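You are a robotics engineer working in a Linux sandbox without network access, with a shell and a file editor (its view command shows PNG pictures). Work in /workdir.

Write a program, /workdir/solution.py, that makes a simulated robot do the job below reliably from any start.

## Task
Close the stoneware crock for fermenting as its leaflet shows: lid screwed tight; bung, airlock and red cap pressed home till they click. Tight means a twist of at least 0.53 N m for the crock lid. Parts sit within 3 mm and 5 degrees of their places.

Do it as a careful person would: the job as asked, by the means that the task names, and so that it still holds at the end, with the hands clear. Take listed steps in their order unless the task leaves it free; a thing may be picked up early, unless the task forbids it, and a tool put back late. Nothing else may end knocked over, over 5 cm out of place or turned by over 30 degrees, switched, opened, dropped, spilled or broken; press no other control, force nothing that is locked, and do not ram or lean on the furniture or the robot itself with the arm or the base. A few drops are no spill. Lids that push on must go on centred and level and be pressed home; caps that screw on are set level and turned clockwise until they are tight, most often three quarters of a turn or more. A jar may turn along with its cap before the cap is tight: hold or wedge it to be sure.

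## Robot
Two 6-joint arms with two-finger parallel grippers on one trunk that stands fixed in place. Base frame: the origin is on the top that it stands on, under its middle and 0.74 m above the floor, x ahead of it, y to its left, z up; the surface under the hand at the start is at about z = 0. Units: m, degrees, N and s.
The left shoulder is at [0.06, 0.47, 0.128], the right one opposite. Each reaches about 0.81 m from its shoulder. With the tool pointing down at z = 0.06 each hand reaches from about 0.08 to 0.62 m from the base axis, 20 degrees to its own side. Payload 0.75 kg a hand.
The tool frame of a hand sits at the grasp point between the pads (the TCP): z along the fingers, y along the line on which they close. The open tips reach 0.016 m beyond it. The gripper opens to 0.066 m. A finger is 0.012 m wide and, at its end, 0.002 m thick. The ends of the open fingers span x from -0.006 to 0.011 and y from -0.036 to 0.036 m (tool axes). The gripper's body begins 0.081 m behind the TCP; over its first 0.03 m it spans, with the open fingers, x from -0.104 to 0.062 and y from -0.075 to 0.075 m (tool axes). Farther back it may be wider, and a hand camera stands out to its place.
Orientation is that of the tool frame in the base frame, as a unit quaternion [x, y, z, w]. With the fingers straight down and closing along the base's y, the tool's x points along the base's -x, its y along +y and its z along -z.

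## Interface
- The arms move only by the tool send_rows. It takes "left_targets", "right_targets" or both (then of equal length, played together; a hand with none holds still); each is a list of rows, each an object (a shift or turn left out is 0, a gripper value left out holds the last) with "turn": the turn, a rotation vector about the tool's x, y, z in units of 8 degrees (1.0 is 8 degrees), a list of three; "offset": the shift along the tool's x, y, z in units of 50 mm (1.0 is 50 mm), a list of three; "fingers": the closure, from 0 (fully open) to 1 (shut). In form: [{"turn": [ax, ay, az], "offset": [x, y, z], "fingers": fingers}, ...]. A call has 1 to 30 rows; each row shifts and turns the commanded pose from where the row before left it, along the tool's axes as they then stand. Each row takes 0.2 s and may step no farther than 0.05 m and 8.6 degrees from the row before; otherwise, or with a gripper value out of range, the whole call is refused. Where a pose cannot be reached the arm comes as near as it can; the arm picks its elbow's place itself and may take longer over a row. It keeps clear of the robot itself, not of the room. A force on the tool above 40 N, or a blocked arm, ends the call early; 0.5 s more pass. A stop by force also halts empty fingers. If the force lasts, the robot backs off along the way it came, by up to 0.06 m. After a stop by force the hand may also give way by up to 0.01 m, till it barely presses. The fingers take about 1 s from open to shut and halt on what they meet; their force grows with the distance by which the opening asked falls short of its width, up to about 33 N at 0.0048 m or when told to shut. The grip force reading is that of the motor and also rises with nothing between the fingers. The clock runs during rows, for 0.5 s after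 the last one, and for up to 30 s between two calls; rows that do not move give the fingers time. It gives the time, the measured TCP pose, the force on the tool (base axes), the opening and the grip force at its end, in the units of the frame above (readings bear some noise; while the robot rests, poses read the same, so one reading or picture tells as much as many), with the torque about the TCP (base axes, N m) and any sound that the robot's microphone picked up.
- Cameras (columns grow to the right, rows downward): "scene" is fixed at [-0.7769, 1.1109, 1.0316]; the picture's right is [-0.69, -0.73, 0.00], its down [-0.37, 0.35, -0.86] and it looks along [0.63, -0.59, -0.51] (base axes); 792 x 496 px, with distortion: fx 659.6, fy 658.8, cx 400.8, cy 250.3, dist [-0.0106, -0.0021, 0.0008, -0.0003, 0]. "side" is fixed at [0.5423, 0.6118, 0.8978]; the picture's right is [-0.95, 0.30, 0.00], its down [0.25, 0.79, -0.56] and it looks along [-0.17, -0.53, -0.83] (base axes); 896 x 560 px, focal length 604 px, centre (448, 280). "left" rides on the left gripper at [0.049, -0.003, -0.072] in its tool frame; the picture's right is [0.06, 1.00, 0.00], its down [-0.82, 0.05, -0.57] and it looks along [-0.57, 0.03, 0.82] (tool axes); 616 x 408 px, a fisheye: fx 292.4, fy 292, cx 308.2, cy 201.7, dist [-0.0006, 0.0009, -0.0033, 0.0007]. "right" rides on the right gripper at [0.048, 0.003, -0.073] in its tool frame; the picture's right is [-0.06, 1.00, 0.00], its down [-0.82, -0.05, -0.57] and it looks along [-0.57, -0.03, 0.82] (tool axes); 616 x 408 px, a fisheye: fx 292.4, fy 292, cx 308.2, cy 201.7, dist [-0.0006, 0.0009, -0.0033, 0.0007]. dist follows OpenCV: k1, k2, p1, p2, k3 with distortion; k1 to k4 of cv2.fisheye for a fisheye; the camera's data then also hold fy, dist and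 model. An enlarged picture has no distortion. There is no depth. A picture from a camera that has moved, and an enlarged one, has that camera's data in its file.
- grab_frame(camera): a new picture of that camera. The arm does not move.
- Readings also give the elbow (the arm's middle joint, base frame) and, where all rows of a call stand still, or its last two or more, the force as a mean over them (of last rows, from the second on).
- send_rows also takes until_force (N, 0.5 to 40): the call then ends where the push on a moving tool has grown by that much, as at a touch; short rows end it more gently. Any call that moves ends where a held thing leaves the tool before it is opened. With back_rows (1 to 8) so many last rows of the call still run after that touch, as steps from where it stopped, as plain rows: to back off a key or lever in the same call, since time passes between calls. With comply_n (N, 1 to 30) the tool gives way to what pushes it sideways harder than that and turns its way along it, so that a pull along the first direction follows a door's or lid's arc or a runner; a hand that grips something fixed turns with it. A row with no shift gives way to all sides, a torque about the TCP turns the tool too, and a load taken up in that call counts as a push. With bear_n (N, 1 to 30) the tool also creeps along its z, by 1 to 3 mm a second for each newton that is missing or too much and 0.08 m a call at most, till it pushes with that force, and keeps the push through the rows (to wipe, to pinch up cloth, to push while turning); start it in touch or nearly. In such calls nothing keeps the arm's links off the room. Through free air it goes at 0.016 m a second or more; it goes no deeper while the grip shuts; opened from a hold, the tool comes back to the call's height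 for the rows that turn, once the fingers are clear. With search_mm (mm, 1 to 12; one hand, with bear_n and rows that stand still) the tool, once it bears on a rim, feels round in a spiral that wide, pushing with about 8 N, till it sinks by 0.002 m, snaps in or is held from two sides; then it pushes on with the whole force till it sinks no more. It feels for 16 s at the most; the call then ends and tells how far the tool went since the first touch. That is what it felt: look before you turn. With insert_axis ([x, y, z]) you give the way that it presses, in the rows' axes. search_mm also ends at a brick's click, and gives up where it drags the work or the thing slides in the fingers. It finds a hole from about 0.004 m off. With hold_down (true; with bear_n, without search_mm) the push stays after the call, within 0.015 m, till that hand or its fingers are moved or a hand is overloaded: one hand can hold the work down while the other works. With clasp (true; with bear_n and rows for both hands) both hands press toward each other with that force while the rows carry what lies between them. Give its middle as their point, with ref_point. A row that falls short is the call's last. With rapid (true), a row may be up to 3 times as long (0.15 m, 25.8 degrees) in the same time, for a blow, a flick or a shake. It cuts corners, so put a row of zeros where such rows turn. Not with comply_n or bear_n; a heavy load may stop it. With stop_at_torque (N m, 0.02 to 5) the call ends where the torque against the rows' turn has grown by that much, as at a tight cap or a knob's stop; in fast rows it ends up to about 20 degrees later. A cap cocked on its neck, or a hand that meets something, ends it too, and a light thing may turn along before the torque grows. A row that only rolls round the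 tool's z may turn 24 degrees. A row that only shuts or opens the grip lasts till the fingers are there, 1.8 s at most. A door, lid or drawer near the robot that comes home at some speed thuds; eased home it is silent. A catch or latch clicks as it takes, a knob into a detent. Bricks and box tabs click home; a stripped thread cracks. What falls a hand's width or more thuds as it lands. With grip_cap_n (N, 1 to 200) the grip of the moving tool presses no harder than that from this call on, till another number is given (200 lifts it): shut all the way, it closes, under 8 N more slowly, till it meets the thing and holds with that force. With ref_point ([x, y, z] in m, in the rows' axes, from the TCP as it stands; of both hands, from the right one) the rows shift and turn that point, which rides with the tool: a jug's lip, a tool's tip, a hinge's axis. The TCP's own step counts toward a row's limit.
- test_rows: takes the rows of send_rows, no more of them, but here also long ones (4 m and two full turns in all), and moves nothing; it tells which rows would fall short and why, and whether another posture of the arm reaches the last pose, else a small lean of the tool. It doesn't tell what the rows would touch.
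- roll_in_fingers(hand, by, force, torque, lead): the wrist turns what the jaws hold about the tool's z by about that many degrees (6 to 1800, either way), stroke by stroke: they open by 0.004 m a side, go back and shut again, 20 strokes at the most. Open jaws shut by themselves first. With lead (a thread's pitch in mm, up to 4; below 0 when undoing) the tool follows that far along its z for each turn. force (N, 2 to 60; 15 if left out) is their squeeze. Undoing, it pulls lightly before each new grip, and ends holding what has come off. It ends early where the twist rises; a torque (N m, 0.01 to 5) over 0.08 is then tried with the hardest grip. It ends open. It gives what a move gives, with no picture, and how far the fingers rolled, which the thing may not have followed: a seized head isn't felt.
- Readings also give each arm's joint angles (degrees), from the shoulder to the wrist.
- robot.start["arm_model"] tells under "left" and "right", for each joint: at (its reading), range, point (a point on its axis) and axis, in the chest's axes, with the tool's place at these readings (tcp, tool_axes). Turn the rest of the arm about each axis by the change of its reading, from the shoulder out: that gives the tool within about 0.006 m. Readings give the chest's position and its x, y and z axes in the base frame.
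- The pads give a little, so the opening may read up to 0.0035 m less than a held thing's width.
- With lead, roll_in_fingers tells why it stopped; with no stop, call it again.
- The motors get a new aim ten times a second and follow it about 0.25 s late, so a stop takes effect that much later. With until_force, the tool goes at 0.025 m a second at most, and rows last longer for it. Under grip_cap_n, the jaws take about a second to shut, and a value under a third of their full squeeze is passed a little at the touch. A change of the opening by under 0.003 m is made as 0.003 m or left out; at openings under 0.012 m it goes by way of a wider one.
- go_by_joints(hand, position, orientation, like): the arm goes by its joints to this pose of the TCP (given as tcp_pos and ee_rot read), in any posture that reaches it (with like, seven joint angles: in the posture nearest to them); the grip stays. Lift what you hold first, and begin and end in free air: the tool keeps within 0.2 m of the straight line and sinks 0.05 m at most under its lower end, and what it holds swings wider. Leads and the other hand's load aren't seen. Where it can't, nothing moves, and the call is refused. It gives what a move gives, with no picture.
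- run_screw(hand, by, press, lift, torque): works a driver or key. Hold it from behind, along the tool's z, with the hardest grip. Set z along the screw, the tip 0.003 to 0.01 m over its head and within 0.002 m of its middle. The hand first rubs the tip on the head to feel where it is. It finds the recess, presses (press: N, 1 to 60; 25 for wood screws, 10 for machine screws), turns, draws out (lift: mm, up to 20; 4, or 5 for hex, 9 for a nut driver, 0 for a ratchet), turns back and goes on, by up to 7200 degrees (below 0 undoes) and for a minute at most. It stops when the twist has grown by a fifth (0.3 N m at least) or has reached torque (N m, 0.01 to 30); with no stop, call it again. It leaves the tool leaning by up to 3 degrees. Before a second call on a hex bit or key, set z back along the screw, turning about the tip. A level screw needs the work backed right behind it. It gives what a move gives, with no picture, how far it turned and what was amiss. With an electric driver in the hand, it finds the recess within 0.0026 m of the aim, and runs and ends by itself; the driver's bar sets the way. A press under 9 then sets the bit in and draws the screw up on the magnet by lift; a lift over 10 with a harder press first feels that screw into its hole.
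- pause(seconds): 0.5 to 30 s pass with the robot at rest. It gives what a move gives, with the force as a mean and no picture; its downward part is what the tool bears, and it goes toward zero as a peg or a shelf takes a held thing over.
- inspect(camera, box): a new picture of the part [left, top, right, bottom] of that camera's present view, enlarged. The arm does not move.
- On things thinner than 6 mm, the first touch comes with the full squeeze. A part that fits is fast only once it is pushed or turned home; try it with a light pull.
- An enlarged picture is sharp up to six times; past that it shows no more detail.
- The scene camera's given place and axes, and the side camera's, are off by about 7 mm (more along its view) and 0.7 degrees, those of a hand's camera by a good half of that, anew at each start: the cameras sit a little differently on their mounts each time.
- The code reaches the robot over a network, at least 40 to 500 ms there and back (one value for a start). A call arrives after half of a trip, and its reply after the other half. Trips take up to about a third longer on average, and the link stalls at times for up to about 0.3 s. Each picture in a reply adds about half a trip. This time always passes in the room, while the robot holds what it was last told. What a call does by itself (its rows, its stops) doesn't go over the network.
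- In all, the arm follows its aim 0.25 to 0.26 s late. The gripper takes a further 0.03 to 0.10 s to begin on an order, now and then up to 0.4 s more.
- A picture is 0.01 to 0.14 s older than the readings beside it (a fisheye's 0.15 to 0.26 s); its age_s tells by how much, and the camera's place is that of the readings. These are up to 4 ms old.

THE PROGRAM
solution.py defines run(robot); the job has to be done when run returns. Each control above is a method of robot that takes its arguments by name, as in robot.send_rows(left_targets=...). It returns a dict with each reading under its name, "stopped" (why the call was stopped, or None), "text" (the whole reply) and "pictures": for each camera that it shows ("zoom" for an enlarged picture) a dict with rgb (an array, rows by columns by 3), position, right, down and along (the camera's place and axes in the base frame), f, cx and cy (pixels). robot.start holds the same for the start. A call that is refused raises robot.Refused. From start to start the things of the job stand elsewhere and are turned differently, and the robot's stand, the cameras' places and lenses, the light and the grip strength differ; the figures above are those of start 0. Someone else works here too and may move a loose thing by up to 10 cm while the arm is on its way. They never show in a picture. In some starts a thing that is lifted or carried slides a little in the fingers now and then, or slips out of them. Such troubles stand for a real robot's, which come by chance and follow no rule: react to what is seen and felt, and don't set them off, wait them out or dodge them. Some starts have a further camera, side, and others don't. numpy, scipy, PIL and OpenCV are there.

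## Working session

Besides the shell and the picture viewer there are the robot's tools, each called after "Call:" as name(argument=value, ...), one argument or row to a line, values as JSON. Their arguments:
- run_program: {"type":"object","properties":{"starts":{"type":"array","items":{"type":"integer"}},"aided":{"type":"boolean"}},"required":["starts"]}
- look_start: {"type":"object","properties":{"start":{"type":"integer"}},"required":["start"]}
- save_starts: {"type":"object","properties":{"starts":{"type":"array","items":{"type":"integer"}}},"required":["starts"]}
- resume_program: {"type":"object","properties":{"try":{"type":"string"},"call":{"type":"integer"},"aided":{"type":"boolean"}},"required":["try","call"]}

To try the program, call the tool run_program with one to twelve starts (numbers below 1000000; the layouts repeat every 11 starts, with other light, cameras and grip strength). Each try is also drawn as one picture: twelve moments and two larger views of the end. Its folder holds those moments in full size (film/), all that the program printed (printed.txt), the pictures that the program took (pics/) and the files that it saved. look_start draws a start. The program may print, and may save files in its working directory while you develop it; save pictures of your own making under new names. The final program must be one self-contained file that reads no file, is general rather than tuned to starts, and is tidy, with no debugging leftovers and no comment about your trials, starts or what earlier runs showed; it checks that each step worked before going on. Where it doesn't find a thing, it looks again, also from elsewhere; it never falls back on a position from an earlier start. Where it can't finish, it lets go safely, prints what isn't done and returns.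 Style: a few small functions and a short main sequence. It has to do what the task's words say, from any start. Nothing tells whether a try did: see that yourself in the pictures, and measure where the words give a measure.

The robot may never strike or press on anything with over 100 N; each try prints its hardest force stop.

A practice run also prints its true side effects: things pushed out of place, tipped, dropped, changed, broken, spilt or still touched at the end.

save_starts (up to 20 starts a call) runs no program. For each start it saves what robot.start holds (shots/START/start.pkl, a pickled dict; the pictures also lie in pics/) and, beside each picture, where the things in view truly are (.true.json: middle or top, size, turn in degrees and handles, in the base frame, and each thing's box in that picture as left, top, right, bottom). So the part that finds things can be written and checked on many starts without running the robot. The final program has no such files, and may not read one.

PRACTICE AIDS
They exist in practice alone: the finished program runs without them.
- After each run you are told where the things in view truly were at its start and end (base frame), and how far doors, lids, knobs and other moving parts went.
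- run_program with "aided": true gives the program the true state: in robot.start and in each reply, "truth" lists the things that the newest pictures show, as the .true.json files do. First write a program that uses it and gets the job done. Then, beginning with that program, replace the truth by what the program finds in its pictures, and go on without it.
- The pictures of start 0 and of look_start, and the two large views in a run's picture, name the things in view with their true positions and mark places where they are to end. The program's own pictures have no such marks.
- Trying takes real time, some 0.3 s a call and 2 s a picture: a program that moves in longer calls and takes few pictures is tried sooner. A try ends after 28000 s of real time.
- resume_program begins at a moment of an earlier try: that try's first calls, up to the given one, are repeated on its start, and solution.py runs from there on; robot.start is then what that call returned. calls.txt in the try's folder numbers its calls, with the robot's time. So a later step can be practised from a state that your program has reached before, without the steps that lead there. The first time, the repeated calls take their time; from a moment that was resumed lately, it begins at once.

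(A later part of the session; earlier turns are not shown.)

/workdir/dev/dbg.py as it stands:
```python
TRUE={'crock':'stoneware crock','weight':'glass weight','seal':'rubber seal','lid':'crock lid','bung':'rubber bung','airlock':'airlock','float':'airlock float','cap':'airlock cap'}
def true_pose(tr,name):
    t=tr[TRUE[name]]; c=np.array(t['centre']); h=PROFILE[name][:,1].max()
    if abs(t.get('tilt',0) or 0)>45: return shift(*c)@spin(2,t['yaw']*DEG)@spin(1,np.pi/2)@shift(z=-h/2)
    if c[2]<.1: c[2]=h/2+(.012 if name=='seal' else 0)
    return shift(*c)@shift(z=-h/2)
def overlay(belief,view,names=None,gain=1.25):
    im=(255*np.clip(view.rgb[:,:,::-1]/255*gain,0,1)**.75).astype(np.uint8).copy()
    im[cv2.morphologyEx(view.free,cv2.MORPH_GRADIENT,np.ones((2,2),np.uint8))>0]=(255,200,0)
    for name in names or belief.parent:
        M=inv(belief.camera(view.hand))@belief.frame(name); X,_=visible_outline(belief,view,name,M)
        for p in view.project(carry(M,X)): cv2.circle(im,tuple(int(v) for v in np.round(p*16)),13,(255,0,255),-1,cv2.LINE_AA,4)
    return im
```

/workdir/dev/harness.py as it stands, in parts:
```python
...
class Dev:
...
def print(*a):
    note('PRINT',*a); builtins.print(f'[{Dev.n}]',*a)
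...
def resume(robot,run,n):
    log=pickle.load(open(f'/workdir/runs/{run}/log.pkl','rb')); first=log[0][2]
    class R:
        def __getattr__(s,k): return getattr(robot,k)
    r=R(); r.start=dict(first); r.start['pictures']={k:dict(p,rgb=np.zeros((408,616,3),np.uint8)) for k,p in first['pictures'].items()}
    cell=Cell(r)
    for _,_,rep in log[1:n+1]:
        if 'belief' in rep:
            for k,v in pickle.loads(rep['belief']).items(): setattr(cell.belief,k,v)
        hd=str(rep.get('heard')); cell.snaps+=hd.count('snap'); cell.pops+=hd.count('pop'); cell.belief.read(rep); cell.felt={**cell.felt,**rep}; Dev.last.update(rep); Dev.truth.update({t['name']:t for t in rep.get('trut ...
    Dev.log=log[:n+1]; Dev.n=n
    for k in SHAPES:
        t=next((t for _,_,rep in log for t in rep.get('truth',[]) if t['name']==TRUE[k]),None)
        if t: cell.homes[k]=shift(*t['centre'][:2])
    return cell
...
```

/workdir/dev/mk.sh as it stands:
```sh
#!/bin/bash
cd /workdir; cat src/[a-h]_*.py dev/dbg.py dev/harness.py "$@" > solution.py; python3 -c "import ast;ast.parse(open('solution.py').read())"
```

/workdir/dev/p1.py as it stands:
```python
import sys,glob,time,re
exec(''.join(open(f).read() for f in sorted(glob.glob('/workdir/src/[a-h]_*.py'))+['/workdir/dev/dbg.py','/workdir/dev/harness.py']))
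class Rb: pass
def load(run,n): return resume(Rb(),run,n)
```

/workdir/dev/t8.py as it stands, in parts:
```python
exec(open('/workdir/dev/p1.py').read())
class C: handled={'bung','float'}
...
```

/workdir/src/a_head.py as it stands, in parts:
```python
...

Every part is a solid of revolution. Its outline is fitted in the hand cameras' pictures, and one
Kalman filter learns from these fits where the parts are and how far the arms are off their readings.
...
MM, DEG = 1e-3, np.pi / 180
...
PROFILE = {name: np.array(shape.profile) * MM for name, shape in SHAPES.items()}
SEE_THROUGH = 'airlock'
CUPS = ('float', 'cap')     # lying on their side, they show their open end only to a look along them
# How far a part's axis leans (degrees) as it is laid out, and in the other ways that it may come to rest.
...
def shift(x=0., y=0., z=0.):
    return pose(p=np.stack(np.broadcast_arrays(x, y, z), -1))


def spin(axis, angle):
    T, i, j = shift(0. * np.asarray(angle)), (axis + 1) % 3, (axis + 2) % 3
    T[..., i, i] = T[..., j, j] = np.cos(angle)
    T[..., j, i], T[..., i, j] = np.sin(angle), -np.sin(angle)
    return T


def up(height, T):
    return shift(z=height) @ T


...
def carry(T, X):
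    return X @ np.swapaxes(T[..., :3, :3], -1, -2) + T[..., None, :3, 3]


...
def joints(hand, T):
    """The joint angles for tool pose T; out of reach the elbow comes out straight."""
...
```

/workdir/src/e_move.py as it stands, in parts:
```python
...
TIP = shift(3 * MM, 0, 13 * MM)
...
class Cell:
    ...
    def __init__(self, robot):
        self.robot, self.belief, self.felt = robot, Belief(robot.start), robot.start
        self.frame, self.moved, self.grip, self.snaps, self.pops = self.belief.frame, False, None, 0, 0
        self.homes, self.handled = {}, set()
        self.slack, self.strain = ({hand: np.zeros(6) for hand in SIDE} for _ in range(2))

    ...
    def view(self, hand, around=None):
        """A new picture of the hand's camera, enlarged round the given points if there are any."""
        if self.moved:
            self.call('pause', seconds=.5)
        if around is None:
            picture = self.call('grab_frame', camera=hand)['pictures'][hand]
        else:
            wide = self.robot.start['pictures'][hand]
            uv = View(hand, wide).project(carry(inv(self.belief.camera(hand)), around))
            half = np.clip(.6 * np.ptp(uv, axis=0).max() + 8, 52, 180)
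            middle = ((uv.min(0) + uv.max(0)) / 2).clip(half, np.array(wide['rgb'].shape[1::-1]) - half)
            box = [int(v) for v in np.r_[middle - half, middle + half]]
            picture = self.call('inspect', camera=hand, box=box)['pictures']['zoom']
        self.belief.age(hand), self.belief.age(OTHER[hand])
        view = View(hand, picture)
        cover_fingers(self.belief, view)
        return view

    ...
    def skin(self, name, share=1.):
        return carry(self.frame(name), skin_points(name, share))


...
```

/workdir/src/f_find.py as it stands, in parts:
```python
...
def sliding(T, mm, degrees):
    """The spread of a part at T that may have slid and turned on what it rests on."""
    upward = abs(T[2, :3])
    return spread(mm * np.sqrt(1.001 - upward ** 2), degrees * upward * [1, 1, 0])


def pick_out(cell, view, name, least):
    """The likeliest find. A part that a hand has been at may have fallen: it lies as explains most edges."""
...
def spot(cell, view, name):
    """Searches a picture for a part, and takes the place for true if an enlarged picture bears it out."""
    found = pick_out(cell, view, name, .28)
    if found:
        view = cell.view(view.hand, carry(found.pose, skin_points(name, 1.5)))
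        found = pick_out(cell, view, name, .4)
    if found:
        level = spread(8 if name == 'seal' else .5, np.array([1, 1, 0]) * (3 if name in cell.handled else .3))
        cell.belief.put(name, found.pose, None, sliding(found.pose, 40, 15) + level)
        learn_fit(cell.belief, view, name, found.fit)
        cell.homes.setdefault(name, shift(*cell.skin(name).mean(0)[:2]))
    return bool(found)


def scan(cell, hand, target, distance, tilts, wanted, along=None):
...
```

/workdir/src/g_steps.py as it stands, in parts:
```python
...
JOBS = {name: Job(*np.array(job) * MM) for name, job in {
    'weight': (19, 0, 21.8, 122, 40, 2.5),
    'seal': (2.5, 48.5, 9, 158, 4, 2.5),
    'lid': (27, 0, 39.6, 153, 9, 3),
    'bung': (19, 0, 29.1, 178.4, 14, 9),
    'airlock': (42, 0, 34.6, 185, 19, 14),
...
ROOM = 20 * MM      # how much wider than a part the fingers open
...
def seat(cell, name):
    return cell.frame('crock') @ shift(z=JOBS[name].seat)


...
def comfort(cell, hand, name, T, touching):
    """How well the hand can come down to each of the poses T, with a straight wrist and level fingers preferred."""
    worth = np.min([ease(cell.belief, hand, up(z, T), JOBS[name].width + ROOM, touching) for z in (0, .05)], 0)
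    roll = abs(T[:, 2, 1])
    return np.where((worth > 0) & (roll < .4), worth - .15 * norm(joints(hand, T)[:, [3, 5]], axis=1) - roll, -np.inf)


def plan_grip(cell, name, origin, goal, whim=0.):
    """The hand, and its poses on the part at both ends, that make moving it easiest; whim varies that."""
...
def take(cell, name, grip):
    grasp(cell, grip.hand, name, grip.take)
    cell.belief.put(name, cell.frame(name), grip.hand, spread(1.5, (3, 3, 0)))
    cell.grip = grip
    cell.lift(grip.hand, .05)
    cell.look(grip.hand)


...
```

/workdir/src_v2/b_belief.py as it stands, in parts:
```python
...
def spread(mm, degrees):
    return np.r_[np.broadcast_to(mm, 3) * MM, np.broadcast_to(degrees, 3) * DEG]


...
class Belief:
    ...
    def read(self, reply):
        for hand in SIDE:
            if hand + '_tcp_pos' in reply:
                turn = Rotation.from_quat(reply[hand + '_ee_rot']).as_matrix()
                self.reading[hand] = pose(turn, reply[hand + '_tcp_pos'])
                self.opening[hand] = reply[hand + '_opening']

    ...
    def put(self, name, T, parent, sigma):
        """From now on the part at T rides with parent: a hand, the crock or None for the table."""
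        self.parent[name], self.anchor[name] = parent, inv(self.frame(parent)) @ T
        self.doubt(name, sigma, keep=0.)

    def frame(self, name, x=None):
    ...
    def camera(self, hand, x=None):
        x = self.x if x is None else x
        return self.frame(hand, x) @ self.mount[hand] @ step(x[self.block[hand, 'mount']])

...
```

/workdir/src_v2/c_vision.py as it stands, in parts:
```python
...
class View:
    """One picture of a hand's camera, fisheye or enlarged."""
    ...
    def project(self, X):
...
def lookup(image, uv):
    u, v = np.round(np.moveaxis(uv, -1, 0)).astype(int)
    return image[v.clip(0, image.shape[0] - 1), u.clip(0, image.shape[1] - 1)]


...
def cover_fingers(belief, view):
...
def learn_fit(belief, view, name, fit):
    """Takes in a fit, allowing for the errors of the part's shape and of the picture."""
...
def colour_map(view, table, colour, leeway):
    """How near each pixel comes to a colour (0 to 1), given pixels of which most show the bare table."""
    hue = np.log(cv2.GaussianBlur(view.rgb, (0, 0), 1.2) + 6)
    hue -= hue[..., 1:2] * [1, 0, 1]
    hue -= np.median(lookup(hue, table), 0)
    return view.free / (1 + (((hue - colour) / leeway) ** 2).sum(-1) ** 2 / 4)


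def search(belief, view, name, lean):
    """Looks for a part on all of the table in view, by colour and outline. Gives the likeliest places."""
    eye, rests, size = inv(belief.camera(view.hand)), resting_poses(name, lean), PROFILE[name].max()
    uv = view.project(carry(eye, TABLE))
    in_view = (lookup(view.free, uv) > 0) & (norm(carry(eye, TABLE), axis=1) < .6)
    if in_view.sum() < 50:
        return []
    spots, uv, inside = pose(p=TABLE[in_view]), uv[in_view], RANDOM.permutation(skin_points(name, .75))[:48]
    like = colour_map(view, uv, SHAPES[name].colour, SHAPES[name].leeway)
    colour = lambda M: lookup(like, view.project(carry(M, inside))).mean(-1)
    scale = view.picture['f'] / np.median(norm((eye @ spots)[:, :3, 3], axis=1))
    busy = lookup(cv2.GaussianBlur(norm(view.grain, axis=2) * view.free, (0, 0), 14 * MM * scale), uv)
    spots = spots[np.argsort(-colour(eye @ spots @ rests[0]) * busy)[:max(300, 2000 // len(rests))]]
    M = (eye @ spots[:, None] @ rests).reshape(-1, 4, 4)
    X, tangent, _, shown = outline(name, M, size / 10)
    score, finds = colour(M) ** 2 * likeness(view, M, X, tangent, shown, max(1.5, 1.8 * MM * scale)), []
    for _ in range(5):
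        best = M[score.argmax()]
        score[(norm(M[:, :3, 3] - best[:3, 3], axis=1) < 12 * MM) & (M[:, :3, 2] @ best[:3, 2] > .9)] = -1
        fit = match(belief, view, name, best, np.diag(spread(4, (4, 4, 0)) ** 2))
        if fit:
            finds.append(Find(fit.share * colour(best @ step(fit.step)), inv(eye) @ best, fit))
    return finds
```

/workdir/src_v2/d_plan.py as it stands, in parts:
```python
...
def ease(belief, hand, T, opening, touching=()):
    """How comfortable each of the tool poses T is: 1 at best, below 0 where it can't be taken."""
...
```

```bash
cd /workdir/dev; cat > /tmp/w1.py <<'E'
exec(open('/workdir/dev/p1.py').read())
import os
def pic(run,n):
    log=pickle.load(open(f'/workdir/runs/{run}/log.pkl','rb'))
    idx=[i for i,(c,kw,r) in enumerate(log) if i and c in('grab_frame','inspect')]
    files=[f for f in sorted(glob.glob(f'/workdir/runs/{run}/pics/*.png')) if not os.path.basename(f).startswith('000')]
    assert len(idx)==len(files),(len(idx),len(files))
    f=files[idx.index(n)]; p=dict(list(log[n][2]['pictures'].values())[0]); p['rgb']=cv2.imread(f)[:,:,::-1].copy()
    return p,log
def sealview(run):
    N=open(f'/workdir/runs/{run}/notes.txt').read()
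    g=re.search(r'\[(\d+)\] plan_grip ===== seal',N)
    n,hand=re.findall(r'\[(\d+)\]\s+search seal 0 (\w+) zoom',N[:g.start()])[-1]; n=int(n)
    p,log=pic(run,n); cell=load(run,n); view=View(hand,p); cover_fingers(cell.belief,view)
    f=pick_out(cell,view,'seal',.4)
    cell.belief.put('seal',f.pose,None,sliding(f.pose,40,15)+spread(8,np.array([1,1,0])*.3)); learn_fit(cell.belief,view,'seal',f.fit)
    return cell,view,log
E
cat > /tmp/w2.py <<'E'
exec(open('/tmp/w1.py').read())
np.set_printoptions(precision=2)
for d in sorted(glob.glob('/workdir/runs/042_*')+glob.glob('/workdir/runs/037_*')):
    run=os.path.basename(d)
    try: cell,view,log=sealview(run)
    except Exception as e: builtins.print(run,e); continue
    t=Dev.truth['seal rest']; T=shift(*cell.frame('seal')[:3,3])@spin(2,t['yaw']*DEG)
    eye=inv(cell.belief.camera(view.hand))
    G=np.mgrid[-.07:.07:.003,-.07:.07:.003,0:1].reshape(3,-1).T
    uv=view.project(carry(eye@T,G))
    hue=np.log(cv2.GaussianBlur(view.rgb,(0,0),1.2)+6); hue-=hue[...,1:2]*[1,0,1]; hue-=np.median(lookup(hue,uv),0)
    B=np.array([(s*.026,y,0) for s in(1,-1) for y in np.arange(-.025,.026,.005)])
    h=lookup(hue,view.project(carry(eye@T,B)))
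    builtins.print(run,np.median(h,0),h.std(0))
E
python3 /tmp/w2.py
```

```text
037_start52 [ 0.22  0.07 -0.24] [0.01 0.08 0.01]
037_start53 [ 0.21  0.06 -0.24] [0.01 0.12 0.01]
037_start54 [ 0.22  0.05 -0.24] [0.01 0.13 0.01]
037_start55 [ 0.21  0.02 -0.24] [0.01 0.07 0.01]
037_start56 [ 0.2   0.02 -0.25] [0.01 0.08 0.01]
037_start57 [ 0.22  0.06 -0.25] [0.01 0.09 0.01]
037_start58 [ 0.22  0.09 -0.24] [0.01 0.12 0.01]
037_start59 [ 0.21  0.05 -0.24] [0.01 0.12 0.01]
037_start60 [ 0.22  0.   -0.24] [0.01 0.07 0.01]
037_start61 [ 0.21  0.05 -0.24] [0.01 0.11 0.01]
037_start62 [ 0.22  0.09 -0.24] [0.01 0.09 0.01]
037_start63 [ 0.2   0.1  -0.24] [0.02 0.09 0.01]
042_start58 [ 0.22  0.09 -0.24] [0.01 0.11 0.01]
042_start64 [ 0.21  0.07 -0.23] [0.02 0.14 0.01]
042_start65 [ 0.21  0.07 -0.24] [0.01 0.08 0.01]
042_start66 [ 0.22  0.08 -0.24] [0.01 0.11 0.01]
042_start67 [ 0.19  0.13 -0.23] [0.01 0.11 0.02]
042_start68 [ 0.22  0.04 -0.24] [0.   0.09 0.01]
042_start69 [ 0.22  0.03 -0.24] [0.01 0.07 0.01]
042_start70 [ 0.22  0.01 -0.24] [0.01 0.09 0.01]
042_start71 [ 0.2   0.08 -0.25] [0.01 0.08 0.01]
042_start72 [ 0.21  0.05 -0.24] [0.01 0.12 0.01]
042_start73 [ 0.21  0.14 -0.24] [0.01 0.11 0.01]
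042_start74 [ 0.23  0.02 -0.24] [0.01 0.1  0.01]
```

```bash
cd /workdir; rm -rf src_v3; cp -r src src_v3; python3 - <<'E'
import re
def sub(f,a,b):
    s=open(f).read(); assert s.count(a)==1,(f,a); open(f,'w').write(s.replace(a,b))
sub('src/a_head.py',"SEE_THROUGH = 'airlock'\n","WOOD = (.21, .06, -.24), (.05, .3, .05)     # colour and leeway of the rack that the seal lies on\nSEE_THROUGH = 'airlock'\n")
sub('src/c_vision.py','''def search(belief, view, name, lean):''','''def rack_points(belief, view):
    """The points under the seal and round it at which its rack shows."""
    X = carry(belief.frame('seal'), np.mgrid[-.07:.07:.003, -.07:.07:.003, 0:1].reshape(3, -1).T)
    uv = view.project(carry(inv(belief.camera(view.hand)), X))
    return X[lookup(colour_map(view, uv, *WOOD), uv) > .5]


def search(belief, view, name, lean):''')
sub('src/e_move.py',"self.homes, self.handled = {}, set()","self.homes, self.handled, self.rack = {}, set(), np.zeros((0, 3))")
sub('src/f_find.py',"""        cell.homes.setdefault(name, shift(*cell.skin(name).mean(0)[:2]))
""","""        cell.homes.setdefault(name, shift(*cell.skin(name).mean(0)[:2]))
        if name == 'seal':
            cell.rack = rack_points(cell.belief, view)
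""")
sub('src/g_steps.py','''    """How well the hand can come down to each of the poses T, with a straight wrist and level fingers preferred."""
    worth = np.min([ease(cell.belief, hand, up(z, T), JOBS[name].width + ROOM, touching) for z in (0, .05)], 0)
    roll = abs(T[:, 2, 1])
    return np.where((worth > 0) & (roll < .4), worth - .15 * norm(joints(hand, T)[:, [3, 5]], axis=1) - roll, -np.inf)
''','''    """How well the hand can come down to each of the poses T: best with wrist straight, fingers level and off the rack."""
    worth = np.min([ease(cell.belief, hand, up(z, T), JOBS[name].width + ROOM, touching) for z in (0, .05)], 0)
    roll, bend = abs(T[:, 2, 1]), norm(joints(hand, T)[:, [3, 5]], axis=1)
    snags = (abs(carry(inv(T @ TIP), cell.rack)) < (.009, .019, .02)).all(-1).sum(-1)
    return np.where((worth > 0) & (roll < .4), worth - .15 * bend - roll - .05 * snags.clip(0, 10), -np.inf)
''')
E
cat > /tmp/w3.py <<'E'
exec(open('/tmp/w1.py').read())
np.set_printoptions(precision=2)
ims=[]
for d in sorted(glob.glob('/workdir/runs/042_*')+glob.glob('/workdir/runs/037_*')):
    run=os.path.basename(d)
    cell,view,log=sealview(run)
    t=Dev.truth['seal rest']; out=[]
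    R=rack_points(cell.belief,view)
    N=open(d+'/notes.txt').read(); g=int(re.search(r'\[(\d+)\] plan_grip ===== seal',N)[1]); cell.belief.read(log[g][2])
    im=view.rgb[:,:,::-1].astype(np.uint8).copy(); 
    for rack,col in ((np.zeros((0,3)),(0,0,255)),(R,(0,255,0))):
        cell.rack=rack
        r=plan_grip(cell,'seal',cell.frame('seal'),seat(cell,'seal'))
        T=cell.frame('seal')@r.take; p=(T@TIP)[:3,3]-cell.frame('seal')[:3,3]
        ang=(np.degrees(np.arctan2(p[1],p[0]))-t['yaw'])%180
        sn=(abs(carry(inv(T @ TIP), R)) < (.009, .019, .02)).all(-1).sum(-1)
        out.append(f"{r.hand} tilt {np.degrees(np.arctan2(-r.take[2,0],-r.take[2,2])):3.0f} worth {r.worth:.2f} ease {ease(cell.belief,r.hand,T,.029,('seal',)):.2f} at {ang:3.0f} snags {sn:2}")
    builtins.print(run,len(R),' | '.join(out))
E
python3 /tmp/w3.py
```

```text
037_start52 235 left tilt   0 worth 1.16 ease 1.00 at 164 snags  5 | left tilt   0 worth 1.09 ease 1.00 at   4 snags  1
037_start53 234 left tilt   0 worth 1.17 ease 1.00 at 148 snags 11 | left tilt   0 worth 1.16 ease 1.00 at 178 snags  0
037_start54 231 left tilt   5 worth 1.15 ease 1.00 at 123 snags 14 | left tilt   0 worth 1.12 ease 1.00 at  93 snags  0
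037_start55 228 left tilt  20 worth 0.82 ease 0.98 at 146 snags 10 | left tilt  20 worth 0.82 ease 1.00 at 176 snags  0
037_start56 229 left tilt   5 worth 1.15 ease 1.00 at 163 snags  4 | left tilt   0 worth 1.13 ease 1.00 at   3 snags  0
037_start57 233 left tilt   0 worth 1.16 ease 1.00 at 155 snags  8 | left tilt   0 worth 1.11 ease 1.00 at   5 snags  0
037_start58 232 left tilt   0 worth 1.15 ease 1.00 at 125 snags 17 | left tilt   0 worth 1.11 ease 1.00 at  95 snags  0
037_start59 233 left tilt  15 worth 1.00 ease 1.00 at 130 snags 17 | left tilt  15 worth 0.91 ease 1.00 at 100 snags  0
037_start60 231 left tilt  20 worth 0.81 ease 1.00 at 122 snags 15 | left tilt  20 worth 0.80 ease 0.97 at 172 snags  0
037_start61 242 left tilt  45 worth 0.39 ease 1.00 at  84 snags  6 | left tilt  45 worth 0.39 ease 1.00 at  94 snags  0
037_start62 229 left tilt  15 worth 1.03 ease 1.00 at 141 snags 17 | left tilt  10 worth 0.96 ease 1.00 at 101 snags  0
037_start63 244 left tilt   0 worth 1.16 ease 1.00 at 164 snags  5 | left tilt   0 worth 1.09 ease 1.00 at   4 snags  1
042_start58 230 left tilt   0 worth 1.16 ease 1.00 at 125 snags 16 | left tilt   0 worth 1.11 ease 1.00 at  95 snags  0
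042_start64 242 left tilt   0 worth 1.17 ease 1.00 at 148 snags 10 | left tilt   0 worth 1.11 ease 1.00 at 178 snags  1
042_start65 232 left tilt   5 worth 1.15 ease 1.00 at 123 snags 15 | left tilt   0 worth 1.12 ease 1.00 at  93 snags  0
042_start66 230 left tilt  20 worth 0.84 ease 1.00 at 146 snags 10 | left tilt  20 worth 0.83 ease 1.00 at 176 snags  0
042_start67 241 left tilt   0 worth 1.15 ease 1.00 at 133 snags 17 | left tilt   0 worth 1.08 ease 1.00 at   3 snags  1
042_start68 245 left tilt   0 worth 1.16 ease 1.00 at 155 snags  8 | left tilt   0 worth 1.11 ease 1.00 at   5 snags  0
042_start69 232 left tilt   0 worth 1.15 ease 1.00 at 125 snags 16 | left tilt   0 worth 1.11 ease 1.00 at  95 snags  0
042_start70 236 left tilt  15 worth 0.98 ease 1.00 at 140 snags 16 | left tilt  15 worth 0.92 ease 1.00 at 170 snags  0
042_start71 233 left tilt  20 worth 0.79 ease 1.00 at 122 snags 17 | left tilt  20 worth 0.78 ease 0.98 at 172 snags  0
042_start72 240 left tilt  45 worth 0.39 ease 1.00 at  84 snags  6 | left tilt  45 worth 0.39 ease 1.00 at  94 snags  0
042_start73 235 left tilt  15 worth 1.03 ease 1.00 at 141 snags 16 | left tilt  10 worth 0.96 ease 1.00 at 171 snags  0
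042_start74 230 left tilt   0 worth 1.16 ease 1.00 at 164 snags  4 | left tilt   0 worth 1.14 ease 1.00 at   4 snags  0
```

```bash
cd /workdir; python3 - <<'E'
s=open('src/g_steps.py').read()
a='"""How well the hand can come down to each of the poses T: best with wrist straight, fingers level and off the rack."""'
assert a in s
open('src/g_steps.py','w').write(s.replace(a,'"""How well the hand can come down to each pose T: best with the wrist straight, fingers level and off the rack."""'))
E
awk 'length>120{print FILENAME": "FNR}' src/*.py; dev/mk.sh
```

```text
(no output)
```

Call:
run_program(
  starts=[75,76,77,78,79,80,81,82,83,84,85,88],
  aided=true,
)

```text
start 75: the program ran to its end; ended at 751 s after 464 calls; force stops 0; side effects: none; picture: runs/043_start75/film.png
truly, at the start (base frame, m): stoneware crock middle [0.232, 0.015, 0.081], turned -129.0 degrees; glass weight middle [0.436, -0.052, 0.017], turned -178.0 degrees; rubber seal middle [0.311, 0.266, 0.015], turned -108.0 degrees; airlock float middle [0.097, 0.231, 0.015], turned 149.0 degrees; crock lid middle [0.419, -0.212, 0.022], turned 167.0 degrees; rubber bung middle [0.312, -0.322, 0.013], turned -120.0 degrees; airlock middle [0.238, -0.319, 0.017], turned 7.0 degrees; airlock cap middle [0.402, -0.362, 0.006], turned -1.0 degrees; airlock holder middle [0.25, -0.18, 0.013], turned -90.0 degrees; seal rest middle [0.311, 0.266, 0.006], turned -108.0 degrees; fermenting crock leaflet middle [0.581, 0.296, 0.133], turned -90.0 degrees; light switch rocker middle [0.683, 0.15, 0.453], turned to 7.0 degrees (shut -7.0, open 7.0)
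truly, at the end (base frame, m): stoneware crock middle [0.232, 0.015, 0.081], turned -129.0 degrees; glass weight middle [0.232, 0.015, 0.139], turned -155.0 degrees; rubber seal middle [0.232, 0.014, 0.161], turned -162.0 degrees; airlock float middle [0.231, 0.014, 0.228], turned -80.0 degrees; crock lid middle [0.232, 0.015, 0.17], turned 173.0 degrees; rubber bung middle [0.232, 0.015, 0.191], turned -50.0 degrees; airlock middle [0.232, 0.015, 0.222], turned -91.0 degrees; airlock cap middle [0.232, 0.015, 0.256], turned -2.0 degrees; seal rest middle [0.31, 0.267, 0.006], turned -107.0 degrees; airlock holder middle [0.25, -0.18, 0.013], turned -90.0 degrees; lemon quarter middle [0.171, -0.625, 0.019], turned -38.0 degrees; lemon quarter middle [0.074, -0.62, 0.019], turned -55.0 degrees; lemon board middle [0.12, -0.655, 0.005], turned -90.0 degrees; lemon quarter middle [0.164, -0.7, 0.019], turned -63.0 degrees; fermenting crock leaflet middle [0.581, 0.296, 0.133], turned -90.0 degrees
truly, parts that move: light switch rocker turns from -7 (shut) to 7 (open) degrees: 7 at the start, 7 to 7 on the way, 7 at the end
[349] Trouble: the float is not where it was.
[464] The crock is closed.

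start 76: the program ran to its end; ended at 806 s after 443 calls; force stops 0; side effects: none; picture: runs/043_start76/film.png
truly, at the start (base frame, m): stoneware crock middle [0.184, -0.008, 0.081], turned -86.0 degrees; glass weight middle [0.398, -0.048, 0.017], turned -52.0 degrees; rubber seal middle [0.392, 0.105, 0.015], turned -73.0 degrees; airlock float middle [0.179, 0.212, 0.015], turned 168.0 degrees; crock lid middle [0.49, -0.223, 0.022], turned 12.0 degrees; rubber bung middle [0.328, -0.141, 0.013], turned -147.0 degrees; airlock middle [0.343, -0.244, 0.017], turned 180.0 degrees; airlock cap middle [0.198, -0.357, 0.006], turned -18.0 degrees; airlock holder middle [0.25, -0.18, 0.013], turned -90.0 degrees; seal rest middle [0.392, 0.105, 0.006], turned -73.0 degrees; fermenting crock leaflet middle [0.585, 0.264, 0.133], turned -89.0 degrees; light switch rocker middle [0.683, 0.15, 0.453], turned to 7.0 degrees (shut -7.0, open 7.0)
truly, at the end (base frame, m): stoneware crock middle [0.185, -0.008, 0.081], turned -86.0 degrees; glass weight middle [0.185, -0.008, 0.139], turned -31.0 degrees; rubber seal middle [0.185, -0.008, 0.161], turned -49.0 degrees; airlock float middle [0.187, -0.008, 0.228], turned 107.0 degrees; crock lid middle [0.185, -0.008, 0.17], turned 39.0 degrees; rubber bung middle [0.185, -0.008, 0.191], turned -140.0 degrees; airlock middle [0.185, -0.008, 0.222], turned -30.0 degrees; airlock cap middle [0.185, -0.008, 0.256], turned 157.0 degrees; airlock holder middle [0.25, -0.18, 0.013], turned -90.0 degrees; lemon quarter middle [0.171, -0.625, 0.019], turned -38.0 degrees; lemon quarter middle [0.074, -0.62, 0.019], turned -55.0 degrees; lemon board middle [0.12, -0.655, 0.005], turned -90.0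 degrees; seal rest middle [0.393, 0.106, 0.006], turned -72.0 degrees; lemon quarter middle [0.164, -0.7, 0.019], turned -63.0 degrees; fermenting crock leaflet middle [0.585, 0.264, 0.133], turned -89.0 degrees
truly, parts that move: light switch rocker turns from -7 (shut) to 7 (open) degrees: 7 at the start, 7 to 7 on the way, 7 at the end
[443] The crock is closed.

start 77: the program ran to its end; ended at 994 s after 538 calls; force stops 0; side effects: none; picture: runs/043_start77/film.png
truly, at the start (base frame, m): stoneware crock middle [0.383, -0.006, 0.081], turned 117.0 degrees; glass weight middle [0.312, 0.204, 0.017], turned -52.0 degrees; rubber seal middle [0.443, 0.199, 0.015], turned -86.0 degrees; airlock float middle [0.135, 0.081, 0.015], turned -169.0 degrees; crock lid middle [0.497, -0.24, 0.022], turned -92.0 degrees; rubber bung middle [0.376, -0.419, 0.013], turned -7.0 degrees; airlock middle [0.168, -0.018, 0.017], turned 145.0 degrees; airlock cap middle [0.275, -0.345, 0.006], turned 10.0 degrees; airlock holder middle [0.3, -0.23, 0.013], turned -90.0 degrees; seal rest middle [0.443, 0.199, 0.006], turned -86.0 degrees; fermenting crock leaflet middle [0.633, 0.254, 0.133], turned -88.0 degrees; light switch rocker middle [0.734, 0.1, 0.453], turned to 7.0 degrees (shut -7.0, open 7.0)
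truly, at the end (base frame, m): stoneware crock middle [0.382, -0.007, 0.081], turned 118.0 degrees; rubber seal middle [0.382, -0.006, 0.161], turned -114.0 degrees; airlock float middle [0.381, -0.008, 0.228], turned 136.0 degrees; crock lid middle [0.382, -0.007, 0.17], turned -50.0 degrees; rubber bung middle [0.382, -0.007, 0.191], turned 93.0 degrees; airlock middle [0.382, -0.007, 0.222], turned 72.0 degrees; airlock cap middle [0.382, -0.007, 0.256], turned -30.0 degrees; airlock holder middle [0.3, -0.23, 0.013], turned -90.0 degrees; seal rest middle [0.44, 0.203, 0.006], turned -88.0 degrees; lemon quarter middle [0.221, -0.675, 0.019], turned -38.0 degrees; lemon quarter middle [0.124, -0.67, 0.019], turned -55.0 degrees
truly, parts that move: light switch rocker turns from -7 (shut) to 7 (open) degrees: 7 at the start, 7 to 7 on the way, 7 at the end
[538] The crock is closed.

start 78: the program ran to its end; ended at 827 s after 480 calls; force stops 0; side effects: none; picture: runs/043_start78/film.png
truly, at the start (base frame, m): stoneware crock middle [0.272, 0.029, 0.081], turned 16.0 degrees; glass weight middle [0.244, 0.189, 0.017], turned -93.0 degrees; rubber seal middle [0.382, 0.207, 0.015], turned -103.0 degrees; airlock float middle [0.131, 0.2, 0.015], turned -128.0 degrees; crock lid middle [0.557, -0.197, 0.022], turned -55.0 degrees; rubber bung middle [0.391, -0.359, 0.013], turned 110.0 degrees; airlock middle [0.122, -0.213, 0.017], turned -32.0 degrees; airlock cap middle [0.23, -0.314, 0.006], turned -22.0 degrees; airlock holder middle [0.25, -0.18, 0.013], turned -90.0 degrees; seal rest middle [0.382, 0.207, 0.006], turned -103.0 degrees; fermenting crock leaflet middle [0.579, 0.286, 0.133], turned -92.0 degrees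; light switch rocker middle [0.683, 0.15, 0.453], turned to 7.0 degrees (shut -7.0, open 7.0)
truly, at the end (base frame, m): stoneware crock middle [0.272, 0.029, 0.081], turned 16.0 degrees; glass weight middle [0.271, 0.029, 0.139], turned -123.0 degrees; rubber seal middle [0.273, 0.029, 0.161], turned -140.0 degrees; airlock float middle [0.273, 0.028, 0.228], turned -155.0 degrees; crock lid middle [0.272, 0.029, 0.17], turned -22.0 degrees; rubber bung middle [0.272, 0.029, 0.191], turned -161.0 degrees; airlock middle [0.272, 0.029, 0.222], turned -91.0 degrees; airlock cap middle [0.272, 0.029, 0.256], turned 79.0 degrees; airlock holder middle [0.25, -0.18, 0.013], turned -90.0 degrees; seal rest middle [0.379, 0.211, 0.006], turned -103.0 degrees; lemon quarter middle [0.171, -0.625, 0.019], turned -38.0 degrees; lemon quarter middle [0.074, -0.62, 0.019], turned -55.0 degrees; lemon board middle [0.12, -0.655, 0.005], turned -90.0 degrees; lemon quarter middle [0.164, -0.7, 0.019], turned -63.0 degrees; fermenting crock leaflet middle [0.579, 0.286, 0.133], turned -92.0 degrees
truly, parts that move: light switch rocker turns from -7 (shut) to 7 (open) degrees: 7 at the start, 7 to 7 on the way, 7 at the end
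[480] The crock is closed.

start 79: the program ran to its end; ended at 886 s after 443 calls; force stops 0; side effects: none; picture: runs/043_start79/film.png
truly, at the start (base frame, m): stoneware crock middle [0.316, 0.052, 0.081], turned -101.0 degrees; glass weight middle [0.133, -0.003, 0.017], turned -94.0 degrees; rubber seal middle [0.392, 0.226, 0.015], turned -95.0 degrees; airlock float middle [0.269, 0.236, 0.015], turned 114.0 degrees; crock lid middle [0.492, -0.2, 0.022], turned 113.0 degrees; rubber bung middle [0.203, -0.095, 0.013], turned -107.0 degrees; airlock middle [0.378, -0.389, 0.017], turned -93.0 degrees; airlock cap middle [0.19, -0.307, 0.006], turned 90.0 degrees; airlock holder middle [0.25, -0.18, 0.013], turned -90.0 degrees; seal rest middle [0.392, 0.226, 0.006], turned -95.0 degrees; fermenting crock leaflet middle [0.578, 0.346, 0.133], turned -90.0 degrees; light switch rocker middle [0.683, 0.15, 0.453], turned to 7.0 degrees (shut -7.0, open 7.0)
truly, at the end (base frame, m): stoneware crock middle [0.316, 0.052, 0.081], turned -101.0 degrees; glass weight middle [0.316, 0.053, 0.139], turned -92.0 degrees; rubber seal middle [0.317, 0.053, 0.161], turned -135.0 degrees; airlock float middle [0.316, 0.052, 0.228], turned 133.0 degrees; crock lid middle [0.316, 0.052, 0.17], turned 168.0 degrees; rubber bung middle [0.316, 0.052, 0.191], turned -88.0 degrees; airlock middle [0.316, 0.052, 0.222], turned -140.0 degrees; airlock cap middle [0.316, 0.052, 0.256], turned 8.0 degrees; airlock holder middle [0.25, -0.18, 0.013], turned -90.0 degrees; seal rest middle [0.391, 0.228, 0.006], turned -93.0 degrees; lemon quarter middle [0.171, -0.625, 0.019], turned -38.0 degrees; lemon quarter middle [0.074, -0.62, 0.019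], turned -55.0 degrees; lemon board middle [0.12, -0.655, 0.005], turned -90.0 degrees; fermenting crock leaflet middle [0.578, 0.346, 0.133], turned -90.0 degrees; lemon quarter middle [0.164, -0.7, 0.019], turned -63.0 degrees
truly, parts that move: light switch rocker turns from -7 (shut) to 7 (open) degrees: 7 at the start, 7 to 7 on the way, 7 at the end
[443] The crock is closed.

start 80: the program ran to its end; ended at 817 s after 460 calls; force stops 0; side effects: none; picture: runs/043_start80/film.png
truly, at the start (base frame, m): stoneware crock middle [0.254, 0.018, 0.081], turned -85.0 degrees; glass weight middle [0.221, 0.182, 0.017], turned 149.0 degrees; rubber seal middle [0.441, 0.191, 0.015], turned -75.0 degrees; airlock float middle [0.49, 0.36, 0.015], turned 79.0 degrees; crock lid middle [0.567, -0.033, 0.022], turned 74.0 degrees; rubber bung middle [0.442, -0.283, 0.013], turned 144.0 degrees; airlock middle [0.446, -0.174, 0.017], turned -106.0 degrees; airlock cap middle [0.343, -0.358, 0.006], turned -125.0 degrees; seal rest middle [0.441, 0.191, 0.006], turned -75.0 degrees; airlock holder middle [0.3, -0.18, 0.013], turned -90.0 degrees; fermenting crock leaflet middle [0.634, 0.293, 0.133], turned -90.0 degrees
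truly, at the end (base frame, m): stoneware crock middle [0.254, 0.018, 0.081], turned -85.0 degrees; glass weight middle [0.254, 0.018, 0.139], turned 111.0 degrees; rubber seal middle [0.255, 0.019, 0.161], turned -82.0 degrees; airlock float middle [0.254, 0.018, 0.228], turned 49.0 degrees; crock lid middle [0.254, 0.018, 0.17], turned 77.0 degrees; rubber bung middle [0.254, 0.018, 0.191], turned -143.0 degrees; airlock middle [0.254, 0.018, 0.222], turned -41.0 degrees; airlock cap middle [0.254, 0.018, 0.256], turned -25.0 degrees; airlock holder middle [0.3, -0.18, 0.013], turned -90.0 degrees; lemon quarter middle [0.221, -0.625, 0.019], turned -38.0 degrees; lemon quarter middle [0.124, -0.62, 0.019], turned -55.0 degrees; seal rest middle [0.438, 0.194, 0.006], turned -72.0 degrees; lemon board middle [0.17, -0.655, 0.005], turned -90.0 degrees; lemon quarter middle [0.213, -0.7, 0.019], turned -63.0 degrees; lemon quarter middle [0.116, -0.7, 0.019], turned -30.0 degrees
truly, parts that move: light switch rocker turns from -7 (shut) to 7 (open) degrees: 7 at the start, 7 to 7 on the way, 7 at the end
[460] The crock is closed.

start 81: the program ran to its end; ended at 737 s after 434 calls; force stops 0; side effects: none; picture: runs/043_start81/film.png
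truly, at the start (base frame, m): stoneware crock middle [0.252, -0.05, 0.081], turned -180.0 degrees; glass weight middle [0.233, 0.141, 0.017], turned -95.0 degrees; rubber seal middle [0.396, 0.204, 0.015], turned -80.0 degrees; airlock float middle [0.14, 0.241, 0.015], turned 164.0 degrees; crock lid middle [0.437, -0.11, 0.022], turned -88.0 degrees; rubber bung middle [0.424, 0.08, 0.013], turned 82.0 degrees; airlock middle [0.236, -0.183, 0.017], turned 99.0 degrees; airlock cap middle [0.371, -0.387, 0.006], turned -104.0 degrees; airlock holder middle [0.3, -0.23, 0.013], turned -90.0 degrees; seal rest middle [0.396, 0.204, 0.006], turned -80.0 degrees; fermenting crock leaflet middle [0.629, 0.24, 0.133], turned -90.0 degrees
truly, at the end (base frame, m): stoneware crock middle [0.252, -0.05, 0.081], turned -180.0 degrees; glass weight middle [0.253, -0.05, 0.139], turned -122.0 degrees; rubber seal middle [0.253, -0.05, 0.161], turned -52.0 degrees; airlock float middle [0.252, -0.05, 0.228], turned -128.0 degrees; crock lid middle [0.252, -0.05, 0.17], turned -63.0 degrees; rubber bung middle [0.252, -0.05, 0.191], turned 43.0 degrees; airlock middle [0.252, -0.05, 0.222], turned -30.0 degrees; airlock cap middle [0.252, -0.05, 0.256], turned -6.0 degrees; airlock holder middle [0.3, -0.23, 0.013], turned -90.0 degrees; seal rest middle [0.394, 0.205, 0.006], turned -80.0 degrees; lemon quarter middle [0.221, -0.675, 0.019], turned -38.0 degrees; lemon quarter middle [0.124, -0.67, 0.019], turned -55.0 degrees
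truly, parts that move: light switch rocker turns from -7 (shut) to 7 (open) degrees: 7 at the start, 7 to 7 on the way, 7 at the end
[434] The crock is closed.

start 82: the program ran to its end; ended at 861 s after 523 calls; force stops 0; side effects: none; picture: runs/043_start82/film.png
truly, at the start (base frame, m): stoneware crock middle [0.414, 0.009, 0.081], turned -106.0 degrees; glass weight middle [0.245, 0.245, 0.017], turned -83.0 degrees; rubber seal middle [0.43, 0.213, 0.015], turned -82.0 degrees; airlock float middle [0.251, 0.126, 0.015], turned 88.0 degrees; crock lid middle [0.443, -0.179, 0.022], turned 78.0 degrees; rubber bung middle [0.219, -0.034, 0.013], turned 118.0 degrees; airlock middle [0.23, -0.389, 0.017], turned -36.0 degrees; airlock cap middle [0.55, -0.31, 0.006], turned 176.0 degrees; airlock holder middle [0.3, -0.23, 0.013], turned -90.0 degrees; seal rest middle [0.43, 0.213, 0.006], turned -82.0 degrees; fermenting crock leaflet middle [0.634, 0.279, 0.133], turned -89.0 degrees
truly, at the end (base frame, m): stoneware crock middle [0.41, 0.009, 0.081], turned -110.0 degrees; glass weight middle [0.41, 0.008, 0.139], turned -37.0 degrees; rubber seal middle [0.411, 0.01, 0.161], turned -109.0 degrees; airlock float middle [0.41, 0.009, 0.228], turned 102.0 degrees; crock lid middle [0.41, 0.009, 0.17], turned 32.0 degrees; rubber bung middle [0.41, 0.009, 0.191], turned 102.0 degrees; airlock middle [0.41, 0.009, 0.222], turned -150.0 degrees; airlock cap middle [0.41, 0.009, 0.256], turned 162.0 degrees; airlock holder middle [0.3, -0.23, 0.013], turned -90.0 degrees; seal rest middle [0.425, 0.214, 0.006], turned -87.0 degrees; lemon quarter middle [0.221, -0.675, 0.019], turned -38.0 degrees; lemon quarter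 middle [0.124, -0.67, 0.019], turned -55.0 degrees
truly, parts that move: light switch rocker turns from -7 (shut) to 7 (open) degrees: 7 at the start, 7 to 7 on the way, 7 at the end
[145] Trouble: the lid is not where it was.
[523] The crock is closed.

start 83: the program ran to its end; ended at 846 s after 514 calls; force stops 0; side effects: none; picture: runs/043_start83/film.png
truly, at the start (base frame, m): stoneware crock middle [0.451, -0.081, 0.081], turned -120.0 degrees; glass weight middle [0.277, 0.1, 0.017], turned -175.0 degrees; rubber seal middle [0.342, 0.248, 0.015], turned -104.0 degrees; airlock float middle [0.154, -0.016, 0.015], turned -147.0 degrees; crock lid middle [0.507, -0.308, 0.022], turned -9.0 degrees; rubber bung middle [0.254, -0.035, 0.013], turned -173.0 degrees; airlock middle [0.273, -0.088, 0.017], turned 142.0 degrees; airlock cap middle [0.361, -0.297, 0.006], turned 63.0 degrees; airlock holder middle [0.25, -0.18, 0.013], turned -90.0 degrees; seal rest middle [0.342, 0.248, 0.006], turned -104.0 degrees; fermenting crock leaflet middle [0.571, 0.275, 0.133], turned -90.0 degrees; light switch rocker middle [0.684, 0.15, 0.453], turned to 7.0 degrees (shut -7.0, open 7.0)
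truly, at the end (base frame, m): stoneware crock middle [0.452, -0.084, 0.081], turned -122.0 degrees; glass weight middle [0.452, -0.084, 0.139], turned 158.0 degrees; rubber seal middle [0.453, -0.083, 0.161], turned -46.0 degrees; airlock float middle [0.451, -0.085, 0.228], turned 133.0 degrees; crock lid middle [0.452, -0.084, 0.17], turned 0.0 degrees; rubber bung middle [0.452, -0.084, 0.191], turned 135.0 degrees; airlock middle [0.452, -0.084, 0.222], turned -81.0 degrees; airlock cap middle [0.452, -0.084, 0.256], turned 22.0 degrees; airlock holder middle [0.25, -0.181, 0.013], turned -90.0 degrees; seal rest middle [0.341, 0.249, 0.006], turned -104.0 degrees; lemon quarter middle [0.171, -0.625, 0.019], turned -38.0 degrees; lemon quarter middle [0.074, -0.62, 0.019], turned -55.0 degrees; lemon board middle [0.12, -0.655, 0.005], turned -90.0 degrees; fermenting crock leaflet middle [0.571, 0.275, 0.133], turned -90.0 degrees; lemon quarter middle [0.163, -0.7, 0.019], turned -63.0 degrees
truly, parts that move: light switch rocker turns from -7 (shut) to 7 (open) degrees: 7 at the start, 7 to 7 on the way, 7 at the end
[514] The crock is closed.

start 84: the program ran to its end; ended at 860 s after 521 calls; force stops 0; side effects: none; picture: runs/043_start84/film.png
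truly, at the start (base frame, m): stoneware crock middle [0.37, 0.022, 0.081], turned -89.0 degrees; glass weight middle [0.186, 0.078, 0.017], turned -121.0 degrees; rubber seal middle [0.392, 0.195, 0.015], turned -81.0 degrees; airlock float middle [0.251, 0.18, 0.015], turned 38.0 degrees; crock lid middle [0.501, -0.158, 0.022], turned -130.0 degrees; rubber bung middle [0.169, -0.048, 0.013], turned -60.0 degrees; airlock middle [0.166, -0.149, 0.017], turned 79.0 degrees; airlock cap middle [0.378, -0.326, 0.006], turned -150.0 degrees; seal rest middle [0.392, 0.195, 0.006], turned -81.0 degrees; airlock holder middle [0.256, -0.147, 0.013], turned -95.0 degrees; fermenting crock leaflet middle [0.587, 0.287, 0.133], turned -90.0 degrees; light switch rocker middle [0.683, 0.15, 0.453], turned to 7.0 degrees (shut -7.0, open 7.0)
truly, at the end (base frame, m): stoneware crock middle [0.369, 0.022, 0.081], turned -90.0 degrees; glass weight middle [0.368, 0.023, 0.139], turned -116.0 degrees; rubber seal middle [0.37, 0.023, 0.161], turned -21.0 degrees; airlock float middle [0.369, 0.022, 0.228], turned 36.0 degrees; crock lid middle [0.369, 0.022, 0.17], turned -91.0 degrees; rubber bung middle [0.369, 0.022, 0.191], turned -60.0 degrees; airlock middle [0.369, 0.022, 0.222], turned 50.0 degrees; airlock cap middle [0.369, 0.022, 0.256], turned -49.0 degrees; airlock holder middle [0.256, -0.147, 0.013], turned -95.0 degrees; lemon quarter middle [0.171, -0.625, 0.019], turned -38.0 degrees; seal rest middle [0.39, 0.198, 0.006], turned -83.0 degrees; lemon quarter middle [0.074, -0.62, 0.019], turned -55.0 degrees; lemon board middle [0.12, -0.655, 0.005], turned -90.0 degrees; lemon quarter middle [0.164, -0.7, 0.019], turned -63.0 degrees
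truly, parts that move: light switch rocker turns from -7 (shut) to 7 (open) degrees: 7 at the start, 7 to 7 on the way, 7 at the end
[146] Trouble: the lid is not where it was.
[521] The crock is closed.

start 85: the program ran to its end; ended at 900 s after 494 calls; force stops 0; side effects: none; picture: runs/043_start85/film.png
truly, at the start (base frame, m): stoneware crock middle [0.312, 0.045, 0.081], turned -92.0 degrees; glass weight middle [0.249, 0.194, 0.017], turned -98.0 degrees; rubber seal middle [0.388, 0.24, 0.015], turned -104.0 degrees; airlock float middle [0.158, 0.14, 0.015], turned 23.0 degrees; crock lid middle [0.378, -0.191, 0.022], turned -152.0 degrees; rubber bung middle [0.176, -0.17, 0.013], turned -153.0 degrees; airlock middle [0.17, -0.086, 0.017], turned -18.0 degrees; airlock cap middle [0.193, -0.333, 0.006], turned -103.0 degrees; airlock holder middle [0.25, -0.18, 0.013], turned -90.0 degrees; seal rest middle [0.388, 0.24, 0.006], turned -104.0 degrees; fermenting crock leaflet middle [0.582, 0.296, 0.133], turned -91.0 degrees; light switch rocker middle [0.684, 0.15, 0.453], turned to 7.0 degrees (shut -7.0, open 7.0)
truly, at the end (base frame, m): stoneware crock middle [0.311, 0.045, 0.081], turned -92.0 degrees; glass weight middle [0.311, 0.045, 0.139], turned -142.0 degrees; rubber seal middle [0.312, 0.046, 0.161], turned -132.0 degrees; airlock float middle [0.311, 0.046, 0.228], turned 56.0 degrees; crock lid middle [0.311, 0.045, 0.17], turned 157.0 degrees; rubber bung middle [0.311, 0.045, 0.191], turned -129.0 degrees; airlock middle [0.311, 0.045, 0.222], turned -140.0 degrees; airlock cap middle [0.311, 0.045, 0.256], turned 177.0 degrees; airlock holder middle [0.25, -0.18, 0.013], turned -90.0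 degrees; seal rest middle [0.385, 0.242, 0.006], turned -102.0 degrees; lemon quarter middle [0.171, -0.625, 0.019], turned -38.0 degrees; lemon quarter middle [0.074, -0.62, 0.019], turned -55.0 degrees; lemon board middle [0.12, -0.655, 0.005], turned -90.0 degrees; lemon quarter middle [0.163, -0.7, 0.019], turned -63.0 degrees; fermenting crock leaflet middle [0.582, 0.296, 0.133], turned -91.0 degrees
truly, parts that move: light switch rocker turns from -7 (shut) to 7 (open) degrees: 7 at the start, 7 to 7 on the way, 7 at the end
[166] Trouble: stopped in row 6 (right hand): the held thing left the tool; the commanded pose is now the measured one.
[494] The crock is closed.

start 88: the program ran to its end; ended at 898 s after 527 calls; force stops 0; side effects: none; picture: runs/043_start88/film.png
truly, at the start (base frame, m): stoneware crock middle [0.383, -0.006, 0.081], turned 117.0 degrees; glass weight middle [0.311, 0.204, 0.017], turned -52.0 degrees; rubber seal middle [0.443, 0.199, 0.015], turned -86.0 degrees; airlock float middle [0.135, 0.081, 0.015], turned -169.0 degrees; crock lid middle [0.497, -0.24, 0.022], turned -92.0 degrees; rubber bung middle [0.376, -0.419, 0.013], turned -7.0 degrees; airlock middle [0.168, -0.018, 0.017], turned 145.0 degrees; airlock cap middle [0.275, -0.345, 0.006], turned 10.0 degrees; airlock holder middle [0.3, -0.23, 0.013], turned -90.0 degrees; seal rest middle [0.443, 0.199, 0.006], turned -86.0 degrees; fermenting crock leaflet middle [0.633, 0.255, 0.133], turned -88.0 degrees
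truly, at the end (base frame, m): stoneware crock middle [0.383, -0.006, 0.081], turned 117.0 degrees; glass weight middle [0.383, -0.006, 0.139], turned -19.0 degrees; rubber seal middle [0.383, -0.006, 0.161], turned -115.0 degrees; airlock float middle [0.382, -0.007, 0.228], turned 132.0 degrees; crock lid middle [0.383, -0.006, 0.17], turned -54.0 degrees; rubber bung middle [0.383, -0.006, 0.191], turned 81.0 degrees; airlock middle [0.383, -0.006, 0.222], turned 71.0 degrees; airlock cap middle [0.383, -0.006, 0.256], turned 112.0 degrees; airlock holder middle [0.3, -0.23, 0.013], turned -90.0 degrees; seal rest middle [0.439, 0.203, 0.006], turned -89.0 degrees; lemon quarter middle [0.221, -0.675, 0.019], turned -38.0 degrees; lemon quarter middle [0.124, -0.67, 0.019], turned -55.0 degrees
truly, parts that move: light switch rocker turns from -7 (shut) to 7 (open) degrees: 7 at the start, 7 to 7 on the way, 7 at the end
[159] Trouble: the lid is not where it was.
[527] The crock is closed.
```

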